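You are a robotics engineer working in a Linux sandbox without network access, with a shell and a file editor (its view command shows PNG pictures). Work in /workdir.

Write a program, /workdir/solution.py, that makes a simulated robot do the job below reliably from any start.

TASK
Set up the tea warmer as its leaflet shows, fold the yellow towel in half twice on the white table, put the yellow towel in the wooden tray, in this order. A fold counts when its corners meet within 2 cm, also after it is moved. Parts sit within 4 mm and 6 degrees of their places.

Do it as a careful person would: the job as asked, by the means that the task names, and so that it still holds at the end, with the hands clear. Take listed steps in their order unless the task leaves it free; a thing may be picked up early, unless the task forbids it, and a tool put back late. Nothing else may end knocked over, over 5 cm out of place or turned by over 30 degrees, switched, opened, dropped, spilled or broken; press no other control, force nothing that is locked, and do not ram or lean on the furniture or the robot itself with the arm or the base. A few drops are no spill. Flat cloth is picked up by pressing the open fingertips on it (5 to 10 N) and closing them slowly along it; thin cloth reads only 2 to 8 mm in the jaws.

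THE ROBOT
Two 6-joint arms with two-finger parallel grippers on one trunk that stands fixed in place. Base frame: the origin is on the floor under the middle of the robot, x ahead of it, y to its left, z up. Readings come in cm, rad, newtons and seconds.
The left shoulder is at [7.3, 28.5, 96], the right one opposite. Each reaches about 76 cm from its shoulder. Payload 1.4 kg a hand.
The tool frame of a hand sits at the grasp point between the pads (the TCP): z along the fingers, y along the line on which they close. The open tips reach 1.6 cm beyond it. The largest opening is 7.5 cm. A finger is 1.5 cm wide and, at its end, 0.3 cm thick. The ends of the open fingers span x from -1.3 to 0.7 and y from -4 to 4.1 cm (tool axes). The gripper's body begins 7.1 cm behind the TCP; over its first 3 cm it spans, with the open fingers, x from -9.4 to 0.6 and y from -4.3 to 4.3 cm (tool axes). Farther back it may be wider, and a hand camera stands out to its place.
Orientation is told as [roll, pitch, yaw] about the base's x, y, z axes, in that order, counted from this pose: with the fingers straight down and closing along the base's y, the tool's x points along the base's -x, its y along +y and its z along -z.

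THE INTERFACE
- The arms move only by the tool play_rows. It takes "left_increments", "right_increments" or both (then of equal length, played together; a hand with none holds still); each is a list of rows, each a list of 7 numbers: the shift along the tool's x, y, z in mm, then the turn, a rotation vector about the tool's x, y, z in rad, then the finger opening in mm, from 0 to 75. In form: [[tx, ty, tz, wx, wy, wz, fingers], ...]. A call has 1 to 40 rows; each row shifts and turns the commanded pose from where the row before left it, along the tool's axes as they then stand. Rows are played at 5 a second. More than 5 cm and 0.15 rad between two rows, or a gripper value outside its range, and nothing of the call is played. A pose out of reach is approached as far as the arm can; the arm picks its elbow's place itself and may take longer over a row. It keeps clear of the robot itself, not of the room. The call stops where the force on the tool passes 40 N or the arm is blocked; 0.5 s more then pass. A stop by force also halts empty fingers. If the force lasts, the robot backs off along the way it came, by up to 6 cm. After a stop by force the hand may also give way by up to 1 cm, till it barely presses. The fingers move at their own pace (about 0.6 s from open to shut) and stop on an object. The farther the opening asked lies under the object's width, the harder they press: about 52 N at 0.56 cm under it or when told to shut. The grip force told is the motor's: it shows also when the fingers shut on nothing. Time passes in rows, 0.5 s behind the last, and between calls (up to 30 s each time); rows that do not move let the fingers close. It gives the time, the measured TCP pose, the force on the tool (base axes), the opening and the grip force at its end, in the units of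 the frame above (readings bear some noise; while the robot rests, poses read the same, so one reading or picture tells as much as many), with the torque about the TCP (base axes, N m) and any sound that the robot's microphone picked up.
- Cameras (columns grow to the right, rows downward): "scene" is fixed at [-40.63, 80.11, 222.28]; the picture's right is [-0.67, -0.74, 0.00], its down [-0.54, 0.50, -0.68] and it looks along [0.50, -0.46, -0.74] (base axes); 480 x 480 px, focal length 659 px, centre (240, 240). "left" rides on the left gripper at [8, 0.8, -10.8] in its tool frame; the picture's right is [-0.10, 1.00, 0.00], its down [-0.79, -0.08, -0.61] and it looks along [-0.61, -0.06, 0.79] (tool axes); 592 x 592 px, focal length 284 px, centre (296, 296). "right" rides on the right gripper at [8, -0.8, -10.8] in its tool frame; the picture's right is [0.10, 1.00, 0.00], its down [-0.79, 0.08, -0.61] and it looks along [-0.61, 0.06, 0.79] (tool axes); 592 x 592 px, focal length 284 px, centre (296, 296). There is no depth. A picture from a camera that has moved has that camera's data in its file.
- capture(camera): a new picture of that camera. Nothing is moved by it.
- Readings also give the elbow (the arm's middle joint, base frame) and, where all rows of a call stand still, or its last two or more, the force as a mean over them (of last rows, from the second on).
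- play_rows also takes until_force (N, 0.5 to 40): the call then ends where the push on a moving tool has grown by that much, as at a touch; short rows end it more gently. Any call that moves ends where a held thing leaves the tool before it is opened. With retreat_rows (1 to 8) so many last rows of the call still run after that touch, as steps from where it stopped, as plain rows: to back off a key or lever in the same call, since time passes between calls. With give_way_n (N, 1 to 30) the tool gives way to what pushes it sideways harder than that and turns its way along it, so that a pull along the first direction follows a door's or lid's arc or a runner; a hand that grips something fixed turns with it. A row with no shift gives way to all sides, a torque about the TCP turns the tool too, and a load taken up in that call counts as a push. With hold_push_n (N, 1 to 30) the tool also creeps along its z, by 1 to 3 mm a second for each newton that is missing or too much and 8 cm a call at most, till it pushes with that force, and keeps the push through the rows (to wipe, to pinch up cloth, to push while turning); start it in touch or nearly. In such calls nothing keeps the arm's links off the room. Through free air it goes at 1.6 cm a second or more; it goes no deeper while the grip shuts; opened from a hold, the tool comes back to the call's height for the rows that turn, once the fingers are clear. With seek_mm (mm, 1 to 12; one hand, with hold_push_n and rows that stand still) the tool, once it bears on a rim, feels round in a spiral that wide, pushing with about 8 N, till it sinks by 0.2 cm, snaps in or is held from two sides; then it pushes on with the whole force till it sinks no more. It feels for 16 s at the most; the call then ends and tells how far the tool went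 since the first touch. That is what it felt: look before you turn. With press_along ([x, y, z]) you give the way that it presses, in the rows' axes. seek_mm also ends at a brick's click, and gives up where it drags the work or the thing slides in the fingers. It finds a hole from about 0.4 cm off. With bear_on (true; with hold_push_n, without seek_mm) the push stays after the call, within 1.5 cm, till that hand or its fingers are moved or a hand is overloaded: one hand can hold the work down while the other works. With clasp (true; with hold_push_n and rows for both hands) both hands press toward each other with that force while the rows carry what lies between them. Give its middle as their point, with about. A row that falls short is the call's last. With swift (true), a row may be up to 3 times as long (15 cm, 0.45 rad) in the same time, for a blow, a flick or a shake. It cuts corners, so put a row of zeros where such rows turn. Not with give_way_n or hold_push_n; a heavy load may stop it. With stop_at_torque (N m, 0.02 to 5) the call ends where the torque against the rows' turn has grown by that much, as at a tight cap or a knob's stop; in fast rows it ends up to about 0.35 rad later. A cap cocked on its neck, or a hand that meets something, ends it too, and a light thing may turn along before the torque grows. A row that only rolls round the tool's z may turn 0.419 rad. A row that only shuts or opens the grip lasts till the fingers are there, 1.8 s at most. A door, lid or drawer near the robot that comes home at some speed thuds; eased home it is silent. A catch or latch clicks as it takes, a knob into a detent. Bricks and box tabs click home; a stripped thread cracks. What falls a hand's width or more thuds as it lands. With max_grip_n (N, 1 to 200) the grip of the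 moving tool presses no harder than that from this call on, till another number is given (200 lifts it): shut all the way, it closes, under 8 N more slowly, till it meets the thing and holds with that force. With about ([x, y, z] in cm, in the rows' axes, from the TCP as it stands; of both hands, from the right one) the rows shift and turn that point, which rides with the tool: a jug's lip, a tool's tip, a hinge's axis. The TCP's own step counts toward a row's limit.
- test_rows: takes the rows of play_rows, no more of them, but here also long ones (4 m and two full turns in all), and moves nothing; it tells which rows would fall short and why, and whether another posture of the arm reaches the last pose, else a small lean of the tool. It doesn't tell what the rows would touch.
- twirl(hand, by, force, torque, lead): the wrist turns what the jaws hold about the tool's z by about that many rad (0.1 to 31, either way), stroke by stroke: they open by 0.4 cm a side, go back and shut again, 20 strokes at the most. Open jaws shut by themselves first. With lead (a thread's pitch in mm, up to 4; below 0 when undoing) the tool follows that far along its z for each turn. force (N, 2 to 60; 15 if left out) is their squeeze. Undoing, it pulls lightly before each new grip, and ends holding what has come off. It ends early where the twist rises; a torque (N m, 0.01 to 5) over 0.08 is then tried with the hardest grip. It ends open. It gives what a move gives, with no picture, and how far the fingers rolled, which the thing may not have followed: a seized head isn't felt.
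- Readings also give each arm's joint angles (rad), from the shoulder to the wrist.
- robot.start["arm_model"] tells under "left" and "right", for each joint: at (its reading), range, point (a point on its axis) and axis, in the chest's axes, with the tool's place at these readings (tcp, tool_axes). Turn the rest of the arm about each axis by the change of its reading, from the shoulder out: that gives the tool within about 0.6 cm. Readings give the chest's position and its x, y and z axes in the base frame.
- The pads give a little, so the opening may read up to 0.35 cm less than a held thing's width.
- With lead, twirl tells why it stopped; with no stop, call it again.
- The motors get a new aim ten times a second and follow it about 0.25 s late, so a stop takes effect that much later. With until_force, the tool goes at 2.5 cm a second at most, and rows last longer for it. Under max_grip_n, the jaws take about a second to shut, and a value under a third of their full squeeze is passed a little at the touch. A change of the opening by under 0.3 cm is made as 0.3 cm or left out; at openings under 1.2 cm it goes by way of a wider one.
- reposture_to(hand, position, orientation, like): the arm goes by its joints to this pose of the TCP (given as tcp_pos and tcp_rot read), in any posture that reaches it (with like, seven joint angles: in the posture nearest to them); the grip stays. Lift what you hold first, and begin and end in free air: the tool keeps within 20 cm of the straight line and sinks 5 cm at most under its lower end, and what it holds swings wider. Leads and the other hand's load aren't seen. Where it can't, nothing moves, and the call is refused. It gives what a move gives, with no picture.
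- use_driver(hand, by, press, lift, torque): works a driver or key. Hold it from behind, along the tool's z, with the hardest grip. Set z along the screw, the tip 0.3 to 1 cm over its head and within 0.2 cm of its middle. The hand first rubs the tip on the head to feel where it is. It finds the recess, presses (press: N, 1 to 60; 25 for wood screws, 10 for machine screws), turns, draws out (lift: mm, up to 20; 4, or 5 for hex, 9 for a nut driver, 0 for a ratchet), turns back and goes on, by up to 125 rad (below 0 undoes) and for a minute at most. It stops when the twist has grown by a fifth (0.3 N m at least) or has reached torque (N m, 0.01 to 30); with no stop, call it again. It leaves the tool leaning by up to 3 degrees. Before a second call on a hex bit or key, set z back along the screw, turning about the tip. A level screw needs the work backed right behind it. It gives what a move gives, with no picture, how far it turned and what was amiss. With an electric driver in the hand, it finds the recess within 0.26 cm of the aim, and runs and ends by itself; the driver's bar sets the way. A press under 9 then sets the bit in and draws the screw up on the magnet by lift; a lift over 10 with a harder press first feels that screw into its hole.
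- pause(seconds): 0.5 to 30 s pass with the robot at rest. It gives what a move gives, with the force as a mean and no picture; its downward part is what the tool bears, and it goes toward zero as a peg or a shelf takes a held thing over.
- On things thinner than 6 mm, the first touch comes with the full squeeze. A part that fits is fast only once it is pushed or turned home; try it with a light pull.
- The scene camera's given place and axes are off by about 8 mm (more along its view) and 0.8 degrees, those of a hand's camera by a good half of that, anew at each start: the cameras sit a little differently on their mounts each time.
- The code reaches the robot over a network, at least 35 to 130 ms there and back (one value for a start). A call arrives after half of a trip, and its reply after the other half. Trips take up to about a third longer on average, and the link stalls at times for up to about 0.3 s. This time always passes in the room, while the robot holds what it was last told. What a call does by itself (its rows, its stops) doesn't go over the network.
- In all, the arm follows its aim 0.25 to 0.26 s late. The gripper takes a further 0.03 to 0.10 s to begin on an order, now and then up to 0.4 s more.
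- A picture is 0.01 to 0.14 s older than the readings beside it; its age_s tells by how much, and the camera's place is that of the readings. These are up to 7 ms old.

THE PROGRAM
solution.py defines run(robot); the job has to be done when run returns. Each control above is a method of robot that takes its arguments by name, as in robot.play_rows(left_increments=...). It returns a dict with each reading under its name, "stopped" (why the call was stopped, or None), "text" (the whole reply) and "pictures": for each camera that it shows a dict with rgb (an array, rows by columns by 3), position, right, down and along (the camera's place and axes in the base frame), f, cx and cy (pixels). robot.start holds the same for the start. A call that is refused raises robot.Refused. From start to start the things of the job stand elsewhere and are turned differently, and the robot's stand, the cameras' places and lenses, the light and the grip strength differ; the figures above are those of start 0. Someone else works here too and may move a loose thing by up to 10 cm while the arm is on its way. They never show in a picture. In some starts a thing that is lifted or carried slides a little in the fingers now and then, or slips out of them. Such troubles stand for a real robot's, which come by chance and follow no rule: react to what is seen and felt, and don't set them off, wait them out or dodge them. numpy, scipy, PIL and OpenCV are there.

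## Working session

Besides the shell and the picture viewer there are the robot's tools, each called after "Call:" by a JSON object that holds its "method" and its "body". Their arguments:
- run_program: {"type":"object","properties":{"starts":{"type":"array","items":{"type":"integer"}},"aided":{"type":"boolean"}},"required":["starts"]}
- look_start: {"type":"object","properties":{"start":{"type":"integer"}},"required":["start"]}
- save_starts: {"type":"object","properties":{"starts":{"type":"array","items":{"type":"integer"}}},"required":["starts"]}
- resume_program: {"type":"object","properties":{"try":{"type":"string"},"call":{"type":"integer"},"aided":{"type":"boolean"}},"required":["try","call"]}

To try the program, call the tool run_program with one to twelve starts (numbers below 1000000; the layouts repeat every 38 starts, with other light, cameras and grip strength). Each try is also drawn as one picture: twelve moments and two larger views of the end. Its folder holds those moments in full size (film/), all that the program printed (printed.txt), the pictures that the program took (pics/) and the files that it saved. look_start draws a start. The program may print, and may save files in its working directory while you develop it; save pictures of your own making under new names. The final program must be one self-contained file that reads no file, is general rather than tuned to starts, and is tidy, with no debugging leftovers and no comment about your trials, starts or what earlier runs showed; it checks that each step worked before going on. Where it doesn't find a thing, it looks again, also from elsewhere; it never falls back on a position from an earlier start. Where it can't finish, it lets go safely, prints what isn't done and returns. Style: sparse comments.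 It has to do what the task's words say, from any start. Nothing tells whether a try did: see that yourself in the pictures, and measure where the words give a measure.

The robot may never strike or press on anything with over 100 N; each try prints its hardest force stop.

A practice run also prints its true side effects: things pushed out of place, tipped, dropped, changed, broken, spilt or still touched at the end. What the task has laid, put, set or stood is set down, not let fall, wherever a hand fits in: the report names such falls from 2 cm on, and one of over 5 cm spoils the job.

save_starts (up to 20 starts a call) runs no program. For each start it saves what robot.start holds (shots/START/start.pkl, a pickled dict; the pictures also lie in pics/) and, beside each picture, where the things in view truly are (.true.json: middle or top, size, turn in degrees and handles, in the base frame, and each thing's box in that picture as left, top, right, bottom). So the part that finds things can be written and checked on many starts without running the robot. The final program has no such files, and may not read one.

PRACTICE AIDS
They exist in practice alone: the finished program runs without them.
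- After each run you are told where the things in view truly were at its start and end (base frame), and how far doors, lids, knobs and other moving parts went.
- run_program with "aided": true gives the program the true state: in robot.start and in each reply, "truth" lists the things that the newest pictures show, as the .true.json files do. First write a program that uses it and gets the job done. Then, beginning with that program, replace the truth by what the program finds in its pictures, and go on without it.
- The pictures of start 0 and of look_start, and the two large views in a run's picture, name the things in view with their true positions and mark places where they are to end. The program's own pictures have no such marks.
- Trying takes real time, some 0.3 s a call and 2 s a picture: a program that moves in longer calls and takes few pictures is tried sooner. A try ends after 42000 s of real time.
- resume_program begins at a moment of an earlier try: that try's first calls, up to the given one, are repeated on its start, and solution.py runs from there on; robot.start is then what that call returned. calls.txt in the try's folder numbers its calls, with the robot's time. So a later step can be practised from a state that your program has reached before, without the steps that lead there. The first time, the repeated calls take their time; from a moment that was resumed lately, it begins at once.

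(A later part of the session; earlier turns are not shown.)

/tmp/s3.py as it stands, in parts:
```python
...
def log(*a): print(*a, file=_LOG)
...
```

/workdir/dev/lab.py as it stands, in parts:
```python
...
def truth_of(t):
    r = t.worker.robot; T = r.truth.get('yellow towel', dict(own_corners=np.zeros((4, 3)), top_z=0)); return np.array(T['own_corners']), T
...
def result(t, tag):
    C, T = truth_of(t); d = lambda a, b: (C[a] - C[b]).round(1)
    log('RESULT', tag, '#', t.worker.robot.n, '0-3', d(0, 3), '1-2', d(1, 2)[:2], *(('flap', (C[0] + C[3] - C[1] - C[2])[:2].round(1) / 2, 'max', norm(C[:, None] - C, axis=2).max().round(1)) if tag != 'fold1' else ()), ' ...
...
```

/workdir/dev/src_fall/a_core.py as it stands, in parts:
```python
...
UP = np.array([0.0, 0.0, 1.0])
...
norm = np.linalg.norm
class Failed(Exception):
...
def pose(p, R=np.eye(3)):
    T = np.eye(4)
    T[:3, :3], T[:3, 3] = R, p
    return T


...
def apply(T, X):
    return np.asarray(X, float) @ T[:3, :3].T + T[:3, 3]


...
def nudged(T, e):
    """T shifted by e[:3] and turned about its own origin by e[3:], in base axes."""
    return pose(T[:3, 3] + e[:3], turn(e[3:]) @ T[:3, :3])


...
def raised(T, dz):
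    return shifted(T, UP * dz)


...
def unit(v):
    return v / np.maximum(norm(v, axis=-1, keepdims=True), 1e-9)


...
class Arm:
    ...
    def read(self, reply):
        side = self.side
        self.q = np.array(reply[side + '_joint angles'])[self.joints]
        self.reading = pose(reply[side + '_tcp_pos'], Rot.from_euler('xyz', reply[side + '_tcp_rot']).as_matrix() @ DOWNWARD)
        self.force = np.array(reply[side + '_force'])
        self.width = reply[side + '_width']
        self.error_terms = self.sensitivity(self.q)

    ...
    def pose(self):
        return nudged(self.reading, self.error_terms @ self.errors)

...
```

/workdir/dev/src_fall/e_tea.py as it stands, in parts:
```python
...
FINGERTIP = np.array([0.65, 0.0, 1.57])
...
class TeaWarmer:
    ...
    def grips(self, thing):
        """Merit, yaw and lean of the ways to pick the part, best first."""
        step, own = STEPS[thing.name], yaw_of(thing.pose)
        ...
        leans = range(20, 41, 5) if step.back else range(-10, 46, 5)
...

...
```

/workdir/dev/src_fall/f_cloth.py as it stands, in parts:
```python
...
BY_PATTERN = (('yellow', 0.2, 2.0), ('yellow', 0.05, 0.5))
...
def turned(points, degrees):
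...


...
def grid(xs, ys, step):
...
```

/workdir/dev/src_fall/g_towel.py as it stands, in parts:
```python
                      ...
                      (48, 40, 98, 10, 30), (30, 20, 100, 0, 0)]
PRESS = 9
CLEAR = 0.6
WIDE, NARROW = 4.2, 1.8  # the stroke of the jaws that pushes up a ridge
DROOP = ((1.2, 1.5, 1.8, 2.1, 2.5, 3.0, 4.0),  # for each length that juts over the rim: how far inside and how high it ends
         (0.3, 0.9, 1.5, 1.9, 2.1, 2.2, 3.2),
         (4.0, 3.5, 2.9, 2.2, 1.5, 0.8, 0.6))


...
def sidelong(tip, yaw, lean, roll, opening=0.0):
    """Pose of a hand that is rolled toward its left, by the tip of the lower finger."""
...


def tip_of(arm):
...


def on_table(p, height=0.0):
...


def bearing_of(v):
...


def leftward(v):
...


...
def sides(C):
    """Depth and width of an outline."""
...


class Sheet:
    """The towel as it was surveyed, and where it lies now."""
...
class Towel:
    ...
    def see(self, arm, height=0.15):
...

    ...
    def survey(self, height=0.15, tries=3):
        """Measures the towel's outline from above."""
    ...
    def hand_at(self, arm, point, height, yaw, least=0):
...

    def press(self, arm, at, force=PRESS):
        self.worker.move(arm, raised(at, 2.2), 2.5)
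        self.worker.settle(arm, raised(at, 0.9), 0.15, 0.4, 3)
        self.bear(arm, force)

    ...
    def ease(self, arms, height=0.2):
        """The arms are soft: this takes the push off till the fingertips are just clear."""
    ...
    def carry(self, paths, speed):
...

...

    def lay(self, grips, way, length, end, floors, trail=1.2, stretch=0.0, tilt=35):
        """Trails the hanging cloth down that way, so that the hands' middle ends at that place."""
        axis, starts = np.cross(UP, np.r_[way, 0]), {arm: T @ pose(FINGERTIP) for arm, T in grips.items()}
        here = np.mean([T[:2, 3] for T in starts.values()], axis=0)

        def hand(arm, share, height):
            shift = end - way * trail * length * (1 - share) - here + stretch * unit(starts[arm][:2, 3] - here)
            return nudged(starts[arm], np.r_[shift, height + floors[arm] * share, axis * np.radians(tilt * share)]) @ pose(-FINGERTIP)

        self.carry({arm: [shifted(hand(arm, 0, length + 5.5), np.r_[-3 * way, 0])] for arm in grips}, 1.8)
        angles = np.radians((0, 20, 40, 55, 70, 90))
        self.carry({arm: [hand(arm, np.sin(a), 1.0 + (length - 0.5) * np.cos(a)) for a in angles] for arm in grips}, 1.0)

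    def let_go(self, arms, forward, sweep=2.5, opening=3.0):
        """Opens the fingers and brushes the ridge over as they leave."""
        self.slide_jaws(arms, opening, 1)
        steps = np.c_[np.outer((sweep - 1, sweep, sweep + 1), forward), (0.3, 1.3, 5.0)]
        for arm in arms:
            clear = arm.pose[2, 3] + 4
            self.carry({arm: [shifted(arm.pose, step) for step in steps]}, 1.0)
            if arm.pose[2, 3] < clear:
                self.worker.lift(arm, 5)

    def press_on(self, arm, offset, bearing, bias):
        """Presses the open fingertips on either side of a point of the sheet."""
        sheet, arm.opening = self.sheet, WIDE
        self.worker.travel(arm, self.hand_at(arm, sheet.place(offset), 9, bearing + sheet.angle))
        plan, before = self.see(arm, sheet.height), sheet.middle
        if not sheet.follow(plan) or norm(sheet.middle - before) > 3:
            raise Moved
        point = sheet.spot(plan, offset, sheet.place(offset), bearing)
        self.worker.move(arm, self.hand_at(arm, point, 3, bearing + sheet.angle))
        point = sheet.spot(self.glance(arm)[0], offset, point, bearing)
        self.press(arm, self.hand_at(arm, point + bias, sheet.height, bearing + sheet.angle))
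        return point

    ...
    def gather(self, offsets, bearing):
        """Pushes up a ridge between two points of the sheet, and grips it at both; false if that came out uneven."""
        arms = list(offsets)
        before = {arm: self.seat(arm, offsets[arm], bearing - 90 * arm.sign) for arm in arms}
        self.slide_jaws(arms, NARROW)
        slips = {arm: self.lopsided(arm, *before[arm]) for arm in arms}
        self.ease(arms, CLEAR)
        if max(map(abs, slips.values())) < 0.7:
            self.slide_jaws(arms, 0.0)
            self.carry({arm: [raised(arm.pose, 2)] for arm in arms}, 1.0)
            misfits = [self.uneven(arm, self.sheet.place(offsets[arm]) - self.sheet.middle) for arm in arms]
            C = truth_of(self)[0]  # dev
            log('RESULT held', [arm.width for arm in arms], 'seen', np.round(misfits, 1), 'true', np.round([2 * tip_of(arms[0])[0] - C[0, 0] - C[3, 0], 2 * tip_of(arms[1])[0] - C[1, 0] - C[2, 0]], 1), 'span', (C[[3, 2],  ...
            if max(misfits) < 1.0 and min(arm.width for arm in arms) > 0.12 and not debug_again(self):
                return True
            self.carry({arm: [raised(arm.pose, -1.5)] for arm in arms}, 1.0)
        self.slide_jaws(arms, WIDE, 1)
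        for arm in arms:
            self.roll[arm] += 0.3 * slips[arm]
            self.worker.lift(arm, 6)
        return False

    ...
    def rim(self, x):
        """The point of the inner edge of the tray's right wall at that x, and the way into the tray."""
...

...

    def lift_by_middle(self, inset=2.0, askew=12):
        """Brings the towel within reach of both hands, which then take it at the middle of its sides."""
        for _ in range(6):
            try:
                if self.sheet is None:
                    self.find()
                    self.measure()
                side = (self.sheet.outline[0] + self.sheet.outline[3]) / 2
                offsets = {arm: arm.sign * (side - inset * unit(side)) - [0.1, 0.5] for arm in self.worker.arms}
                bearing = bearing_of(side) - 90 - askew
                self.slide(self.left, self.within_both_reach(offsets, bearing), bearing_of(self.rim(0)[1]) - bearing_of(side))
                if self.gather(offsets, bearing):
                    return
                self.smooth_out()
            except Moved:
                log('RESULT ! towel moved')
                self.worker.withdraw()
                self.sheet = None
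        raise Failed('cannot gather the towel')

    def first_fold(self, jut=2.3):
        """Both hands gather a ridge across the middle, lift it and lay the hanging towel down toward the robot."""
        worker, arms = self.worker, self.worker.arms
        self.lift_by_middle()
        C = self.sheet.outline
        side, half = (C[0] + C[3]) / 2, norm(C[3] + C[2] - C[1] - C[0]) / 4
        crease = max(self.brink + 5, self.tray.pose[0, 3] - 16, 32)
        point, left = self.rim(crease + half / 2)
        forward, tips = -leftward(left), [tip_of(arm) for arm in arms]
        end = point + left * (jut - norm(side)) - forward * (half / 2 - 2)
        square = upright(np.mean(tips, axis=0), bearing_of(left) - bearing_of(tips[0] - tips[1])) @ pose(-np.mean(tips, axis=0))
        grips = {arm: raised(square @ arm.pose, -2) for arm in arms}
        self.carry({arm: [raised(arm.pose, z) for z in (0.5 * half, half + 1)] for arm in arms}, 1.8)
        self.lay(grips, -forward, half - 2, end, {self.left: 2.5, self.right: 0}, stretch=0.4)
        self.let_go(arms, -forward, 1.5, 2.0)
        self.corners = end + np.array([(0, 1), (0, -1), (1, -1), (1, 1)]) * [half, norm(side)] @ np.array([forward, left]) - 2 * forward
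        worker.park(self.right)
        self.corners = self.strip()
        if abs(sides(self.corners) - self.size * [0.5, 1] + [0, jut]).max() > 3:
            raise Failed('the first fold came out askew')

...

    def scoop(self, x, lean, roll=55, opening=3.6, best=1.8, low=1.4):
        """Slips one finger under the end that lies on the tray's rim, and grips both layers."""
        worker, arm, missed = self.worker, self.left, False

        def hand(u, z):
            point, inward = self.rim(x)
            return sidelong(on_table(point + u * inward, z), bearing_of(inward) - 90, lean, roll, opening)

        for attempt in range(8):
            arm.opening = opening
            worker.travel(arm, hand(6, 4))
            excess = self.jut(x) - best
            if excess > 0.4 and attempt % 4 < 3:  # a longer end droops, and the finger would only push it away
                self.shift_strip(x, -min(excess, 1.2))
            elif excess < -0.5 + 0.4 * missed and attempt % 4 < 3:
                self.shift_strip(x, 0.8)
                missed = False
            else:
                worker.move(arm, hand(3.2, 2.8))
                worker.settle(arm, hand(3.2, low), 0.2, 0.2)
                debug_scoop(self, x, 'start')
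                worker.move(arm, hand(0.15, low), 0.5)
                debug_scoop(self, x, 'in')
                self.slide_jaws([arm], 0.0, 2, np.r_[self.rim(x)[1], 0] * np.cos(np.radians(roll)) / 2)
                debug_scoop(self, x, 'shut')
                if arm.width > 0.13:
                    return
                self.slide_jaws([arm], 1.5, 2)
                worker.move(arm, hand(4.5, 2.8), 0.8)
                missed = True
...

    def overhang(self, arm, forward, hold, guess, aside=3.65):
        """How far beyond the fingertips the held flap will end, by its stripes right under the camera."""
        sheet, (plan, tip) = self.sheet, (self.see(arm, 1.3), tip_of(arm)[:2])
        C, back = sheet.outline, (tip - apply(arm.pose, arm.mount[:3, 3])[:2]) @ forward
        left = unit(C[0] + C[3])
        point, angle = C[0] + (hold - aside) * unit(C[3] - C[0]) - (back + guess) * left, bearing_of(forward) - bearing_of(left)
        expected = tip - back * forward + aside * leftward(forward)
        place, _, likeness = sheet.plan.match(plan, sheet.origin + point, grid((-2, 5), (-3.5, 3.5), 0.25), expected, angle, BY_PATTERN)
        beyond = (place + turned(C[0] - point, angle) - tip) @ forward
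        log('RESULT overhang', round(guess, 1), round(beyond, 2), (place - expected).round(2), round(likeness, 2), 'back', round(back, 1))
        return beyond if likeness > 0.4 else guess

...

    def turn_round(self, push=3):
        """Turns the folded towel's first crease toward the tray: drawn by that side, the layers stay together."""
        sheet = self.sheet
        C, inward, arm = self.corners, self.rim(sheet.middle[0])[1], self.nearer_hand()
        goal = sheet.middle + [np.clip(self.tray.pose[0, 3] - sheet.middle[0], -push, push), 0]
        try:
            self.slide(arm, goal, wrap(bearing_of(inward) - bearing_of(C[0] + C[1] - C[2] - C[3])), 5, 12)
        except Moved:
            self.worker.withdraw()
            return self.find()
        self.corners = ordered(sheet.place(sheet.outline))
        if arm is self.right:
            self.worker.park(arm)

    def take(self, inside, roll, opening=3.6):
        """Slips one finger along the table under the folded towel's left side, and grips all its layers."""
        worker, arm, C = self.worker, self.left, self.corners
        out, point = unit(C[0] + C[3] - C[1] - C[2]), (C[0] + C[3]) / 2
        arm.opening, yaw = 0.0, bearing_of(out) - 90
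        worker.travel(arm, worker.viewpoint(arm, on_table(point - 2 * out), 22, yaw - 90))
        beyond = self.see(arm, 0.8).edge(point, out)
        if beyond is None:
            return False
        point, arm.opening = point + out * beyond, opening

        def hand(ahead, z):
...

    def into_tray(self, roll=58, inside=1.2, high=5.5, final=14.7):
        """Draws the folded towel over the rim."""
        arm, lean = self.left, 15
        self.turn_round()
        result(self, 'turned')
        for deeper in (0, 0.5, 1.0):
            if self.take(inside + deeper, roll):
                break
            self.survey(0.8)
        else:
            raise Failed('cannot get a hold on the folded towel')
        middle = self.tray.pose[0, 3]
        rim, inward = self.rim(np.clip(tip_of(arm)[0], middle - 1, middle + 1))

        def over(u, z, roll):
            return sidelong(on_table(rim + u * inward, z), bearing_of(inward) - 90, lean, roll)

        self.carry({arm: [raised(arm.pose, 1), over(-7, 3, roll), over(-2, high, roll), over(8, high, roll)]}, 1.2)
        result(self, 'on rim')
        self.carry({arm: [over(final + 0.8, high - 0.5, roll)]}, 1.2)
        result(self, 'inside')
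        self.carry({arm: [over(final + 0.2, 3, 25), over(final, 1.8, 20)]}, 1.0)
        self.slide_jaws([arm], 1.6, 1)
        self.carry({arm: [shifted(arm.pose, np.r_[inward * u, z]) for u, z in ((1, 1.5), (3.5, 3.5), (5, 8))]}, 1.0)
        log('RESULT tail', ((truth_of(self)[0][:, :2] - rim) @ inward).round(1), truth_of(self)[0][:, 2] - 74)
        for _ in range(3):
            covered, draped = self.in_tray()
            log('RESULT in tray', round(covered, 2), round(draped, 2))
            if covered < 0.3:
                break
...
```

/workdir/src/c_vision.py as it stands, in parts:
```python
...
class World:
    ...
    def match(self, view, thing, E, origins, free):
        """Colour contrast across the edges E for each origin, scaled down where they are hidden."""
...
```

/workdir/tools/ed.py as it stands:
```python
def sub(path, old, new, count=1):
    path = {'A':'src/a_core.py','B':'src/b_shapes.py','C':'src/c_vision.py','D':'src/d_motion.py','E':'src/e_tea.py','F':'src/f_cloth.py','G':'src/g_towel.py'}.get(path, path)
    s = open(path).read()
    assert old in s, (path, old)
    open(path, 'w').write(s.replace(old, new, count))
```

```bash
cd /workdir; python - <<'EOF'
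import sys; sys.path.insert(0,'tools')
from ed import sub
sub('G',"""PRESS = 9
CLEAR = 0.6
WIDE, NARROW = 4.2, 1.8  # the stroke of the jaws that pushes up a ridge
""","""WIDE, NARROW = 4.2, 1.8  # the stroke of the jaws that pushes up a ridge
JUT = 1.8  # how far the once folded towel has to jut over the tray's rim for a finger to get under it
HOLD = 10.4  # where that end is gripped, from its far corner
SCOOP_OPENING = 3.6
""")
sub('G',"def press(self, arm, at, force=PRESS):","def press(self, arm, at, force):")
sub('G',"self.press(arm, self.hand_at(arm, point + bias, sheet.height, bearing + sheet.angle))","self.press(arm, self.hand_at(arm, point + bias, sheet.height, bearing + sheet.angle), 9)")
sub('G',"self.ease(arms, CLEAR)","self.ease(arms, 0.6)")
# lay
sub('G',"""    def lay(self, grips, way, length, end, floors, trail=1.2, stretch=0.0, tilt=35):
        \"\"\"Trails the hanging cloth down that way, so that the hands' middle ends at that place.\"\"\"
        axis, starts = np.cross(UP, np.r_[way, 0]), {arm: T @ pose(FINGERTIP) for arm, T in grips.items()}
        here = np.mean([T[:2, 3] for T in starts.values()], axis=0)

        def hand(arm, share, height):
            shift = end - way * trail * length * (1 - share) - here + stretch * unit(starts[arm][:2, 3] - here)
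            return nudged(starts[arm], np.r_[shift, height + floors[arm] * share, axis * np.radians(tilt * share)]) @ pose(-FINGERTIP)
""","""    def lay(self, grips, way, length, end):
        \"\"\"Trails the hanging cloth down that way, taut between the hands, whose middle ends at that place.\"\"\"
        tilt, starts = np.radians(35) * np.cross(UP, np.r_[way, 0]), {arm: T @ pose(FINGERTIP) for arm, T in grips.items()}
        here, floors = np.mean([T[:2, 3] for T in starts.values()], axis=0), {self.left: self.tray.height, self.right: 0}

        def hand(arm, share, height):
            shift = end - way * 1.2 * length * (1 - share) - here + 0.4 * unit(starts[arm][:2, 3] - here)
            return nudged(starts[arm], np.r_[shift, height + floors[arm] * share, tilt * share]) @ pose(-FINGERTIP)
""")
sub('G',"self.lay(grips, -forward, half - 2, end, {self.left: 2.5, self.right: 0}, stretch=0.4)","self.lay(grips, -forward, half - 2, end)")
sub('G',"def let_go(self, arms, forward, sweep=2.5, opening=3.0):","def let_go(self, arms, forward, sweep, opening):")
sub('G',"    def lift_by_middle(self, inset=2.0, askew=12):","    def lift_by_middle(self):")
sub('G',"(side - inset * unit(side))","(side - 2 * unit(side))")
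sub('G',"bearing = bearing_of(side) - 90 - askew","bearing = bearing_of(side) - 90 - 12")
sub('G',"""    def first_fold(self, jut=2.3):
        \"\"\"Both hands gather a ridge across the middle, lift it and lay the hanging towel down toward the robot.\"\"\"
        worker, arms = self.worker, self.worker.arms
""","""    def first_fold(self):
        \"\"\"Both hands gather a ridge across the middle, lift it and lay the hanging towel down toward the robot.\"\"\"
        worker, arms, jut = self.worker, self.worker.arms, JUT + 0.5
""")
sub('G',"""    def scoop(self, x, lean, roll=55, opening=3.6, best=1.8, low=1.4):
        \"\"\"Slips one finger under the end that lies on the tray's rim, and grips both layers.\"\"\"
        worker, arm, missed = self.worker, self.left, False
""","""    def scoop(self, x):
        \"\"\"Slips one finger under the end that lies on the tray's rim, and grips both layers.\"\"\"
        worker, arm, roll, missed = self.worker, self.left, 55, False
""")
sub('G',"bearing_of(inward) - 90, lean, roll, opening)\n\n        for attempt in range(8):\n            arm.opening = opening","bearing_of(inward) - 90, 20, roll, SCOOP_OPENING)\n\n        for attempt in range(8):\n            arm.opening = SCOOP_OPENING")
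sub('G',"self.jut(x) - best","self.jut(x) - JUT")
sub('G',"hand(3.2, low)","hand(3.2, 1.4)")
sub('G',"hand(0.15, low)","hand(0.15, 1.4)")
s=open('src/g_towel.py').read()
a=s.index("    def overhang(self"); b=s.index("    def turn_round(self")
s=s[:a]+'''    def overhang(self, forward):
        """How far beyond the fingertips the held flap will end, by its stripes right under the camera."""
        arm, sheet, usual, aside = self.left, self.sheet, 3.9, 3.65
        plan, tip = self.see(arm, 1.3), tip_of(arm)[:2]
        C, back = sheet.outline, (tip - apply(arm.pose, arm.mount[:3, 3])[:2]) @ forward
        left = unit(C[0] + C[3])
        point, angle = C[0] + (HOLD - aside) * unit(C[3] - C[0]) - (back + usual) * left, bearing_of(forward) - bearing_of(left)
        expected, patch = tip - back * forward + aside * leftward(forward), grid((-2, 5), (-3.5, 3.5), 0.25)
        place, _, likeness = sheet.plan.match(plan, sheet.origin + point, patch, expected, angle, BY_PATTERN)
        beyond = (place + turned(C[0] - point, angle) - tip) @ forward
        log('RESULT overhang', round(beyond, 2), (place - expected).round(2), round(likeness, 2), 'back', round(back, 1))
        return beyond if likeness > 0.4 else usual

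    def draw(self, forward, point, steps, speed):
        """Leads the left fingertips, on their side, through steps of: how far ahead of the point, height and roll."""
        yaw = bearing_of(forward) + 90
        self.carry({self.left: [sidelong(on_table(point + ahead * forward, z), yaw, 20, roll) for ahead, z, roll in steps]}, speed)

    def lay_flap(self, forward, across, corner):
        """Brings the held end down on the other one, whose far corner is given."""
        arm, end, rolls = self.left, corner + (HOLD - 1.5) * across, np.arange(15, 32, 4)
        room = arm.room([sidelong(on_table(end + 1.5 * across - 3 * forward, 3), bearing_of(forward) + 90, 20, roll) for roll in rolls])
        roll = rolls[np.argmax(np.r_[room[:-1], 1] > 0.15)]
        self.draw(forward, end, ((-8.9, 4.5, 45), (-5.7, 2.3, 45)), 1.0)
        goal = end - forward * (self.overhang(forward) - 0.45)
        plan, point, patch = self.see(arm, 0.5), end + 4 * across, turned(grid((-2, 2.5), (-2, 2.5), 0.25), bearing_of(forward))
        for _ in range(3):  # the flap may drag the lower half along
            self.draw(forward, goal, [(-0.2, 2.3, 45)], 0.5)
            before, plan = plan, self.see(arm, 0.5)
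            place, _, likeness = before.match(plan, point, patch, point + 0.7 * forward, 0, BY_PATTERN)
            dragged = (place - point) @ forward
            log('RESULT dragged', round(dragged, 2), round(likeness, 2))
            if dragged < 0.4 or likeness < 0.7:
                break
            goal = goal + 0.8 * dragged * forward
        self.draw(forward, goal, ((0, 2.1, roll), (0, 1.5, roll)), 1.0)
        tip = tip_of(arm)  # dev
        self.let_go([arm], forward, 4.5, 3.0)
        log('RESULT landed', (tip - on_table(goal)).round(1), (truth_of(self)[0] - tip)[:, :2].ravel().round(1))
        result(self, 'released')

    def stroke_flat(self, forward, across, corner, length):
        """Strokes the flap's far and near corners outward, in case they have curled."""
        self.left.opening, far, near = 0.0, corner + 2 * across, corner + length * across
        self.draw(forward, far, ((-1, 7, 32), (-8, 6, 32), (-7, 1.9, 32), (0.5, 1.6, 32), (1.5, 6, 32)), 1.2)
        result(self, 'stroked')
        steps, yaw = ((-8, -8, 6), (-8, -8, 2.1), (-4, -4, 2.1), (0, 0.5, 2.1), (1, 1, 6)), bearing_of(forward) + 90
        self.carry({self.left: [sidelong(on_table(near + u * across + v * forward, z), yaw, 20, 20) for u, v, z in steps]}, 1.0)

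    def second_fold(self):
        """The left hand takes the end off the rim and carries it over to the other end."""
        C = self.corners.copy()
        forward, across = unit(C[1] + C[2] - C[0] - C[3]), unit(C[1] - C[2])
        self.scoop(C[3, 0] - HOLD - 0.2)
        self.draw(forward, tip_of(self.left)[:2], ((0, 6, 45), (2, 8, 45), (6, 9, 45), (16, 8, 45)), 1.5)
        seen = self.see(self.left, 0.4).corner(C, 2, 6.0)
        log('RESULT far corner', C[2] - truth_of(self)[0][2, :2], seen is not None and seen - truth_of(self)[0][2, :2])
        corner = C[2] if seen is None else seen
        self.lay_flap(forward, across, corner)
        self.stroke_flat(forward, across, corner, norm(C[1] - C[2]))
        C[[0, 3]] = (C[[0, 3]] + C[[1, 2]]) / 2
        self.corners = C
        self.sheet = Sheet(self.survey(0.8, 1), self.corners, 0.8)
        log('RESULT folded', sides(self.corners).round(1))
        if abs(sides(self.corners) - self.size / 2).max() > 3:
            raise Failed('the second fold came out askew')

'''+s[b:]
open('src/g_towel.py','w').write(s)
sub('G',"def turn_round(self, push=3):","def turn_round(self):")
sub('G',"sheet.middle[0], -push, push), 0]","sheet.middle[0], -3, 3), 0]")
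sub('G',"""    def take(self, inside, roll, opening=3.6):
        \"\"\"Slips one finger along the table under the folded towel's left side, and grips all its layers.\"\"\"
        worker, arm, C = self.worker, self.left, self.corners
""","""    def take(self, inside, roll):
        \"\"\"Slips one finger along the table under the folded towel's left side, and grips all its layers.\"\"\"
        worker, arm, C, opening = self.worker, self.left, self.corners, SCOOP_OPENING
""")
sub('G',"""    def into_tray(self, roll=58, inside=1.2, high=5.5, final=14.7):
        \"\"\"Draws the folded towel over the rim.\"\"\"
        arm, lean = self.left, 15
        self.turn_round()
        result(self, 'turned')
        for deeper in (0, 0.5, 1.0):
            if self.take(inside + deeper, roll):
""","""    def into_tray(self):
        \"\"\"Draws the folded towel over the rim.\"\"\"
        arm, roll = self.left, 58
        self.turn_round()
        result(self, 'turned')
        for inside in (1.2, 1.7, 2.2):
            if self.take(inside, roll):
""")
sub('G',"bearing_of(inward) - 90, lean, roll)\n\n        self.carry({arm: [raised(arm.pose, 1), over(-7, 3, roll), over(-2, high, roll), over(8, high, roll)]}, 1.2)","bearing_of(inward) - 90, 15, roll)\n\n        self.carry({arm: [raised(arm.pose, 1), over(-7, 3, roll), over(-2, 5.5, roll), over(8, 5.5, roll)]}, 1.2)")
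sub('G',"over(final + 0.8, high - 0.5, roll)","over(15.5, 5, roll)")
sub('G',"over(final + 0.2, 3, 25), over(final, 1.8, 20)","over(14.9, 3, 25), over(14.7, 1.8, 20)")
EOF
cat tools/final.py tools/brief.sh; tools/build.sh x20; python tools/final.py /tmp/final.py; python tools/names.py /tmp/final.py | cut -c1-600; wc /tmp/final.py; awk 'length>130' /tmp/final.py | wc -l
```

```text
"""Writes the program without its development lines to the given path."""
import glob,re,sys
s=''.join(open(f).read() for f in sorted(glob.glob('/workdir/src/*.py')))
s=s.replace(' and not debug_again(self)','')
out=[l for l in s.split('\n') if not (re.match(r'\s*(log|result|debug_\w+|log_truth)\(',l) or l.endswith('# dev'))]
open(sys.argv[1],'w').write('\n'.join(out).rstrip('\n')+'\n')
#!/bin/sh
cd /workdir
for d in runs/$1_*; do echo "== $d"; grep -E "^RESULT (fold2|end |overhang|! )|^!|SLIPPED|LOST|Failed:|Error" $d/dev.txt | sed 's/^RESULT //; s/  */ /g' | cut -c1-110 | head -${2:-9}; done
unused marks in body_room
unused pivot in within_reach
unused u in lathe
unused margin in lambda
unused x in finger_cloud
unused step in block
unused finger in both_fingers
unused opening in both_fingers
unused b in camera_mount
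unused view in trusted
unused also in trusted
unused labels in rendering
unused yaw in turns
unused speed in follow
unused first in follow
unused target in viewpoint
unused yaw in viewpoint
unused slant in viewpoint
unused ahead in viewpoint
unused base in look
unused spare in merits
unused skip in merits
unused h in merits
unused seated in put_down
unused seen in edge
unused span in corner
unused point in lean_for
unused yaw in lean_for
unused height in ease
unused clear in ease
unused tip in shove
unused move in shove
unused hand in lay
unused angles in lay
unused bearing in gather
unused before in gather
unused bearing in within_both_reach
unused square in first_fold
unused point in draw
unused yaw in draw
unused near in stroke_flat
unused yaw in stroke_flat
unused view in in_tray
once run
  2073  12957 105021 /tmp/final.py
15
```

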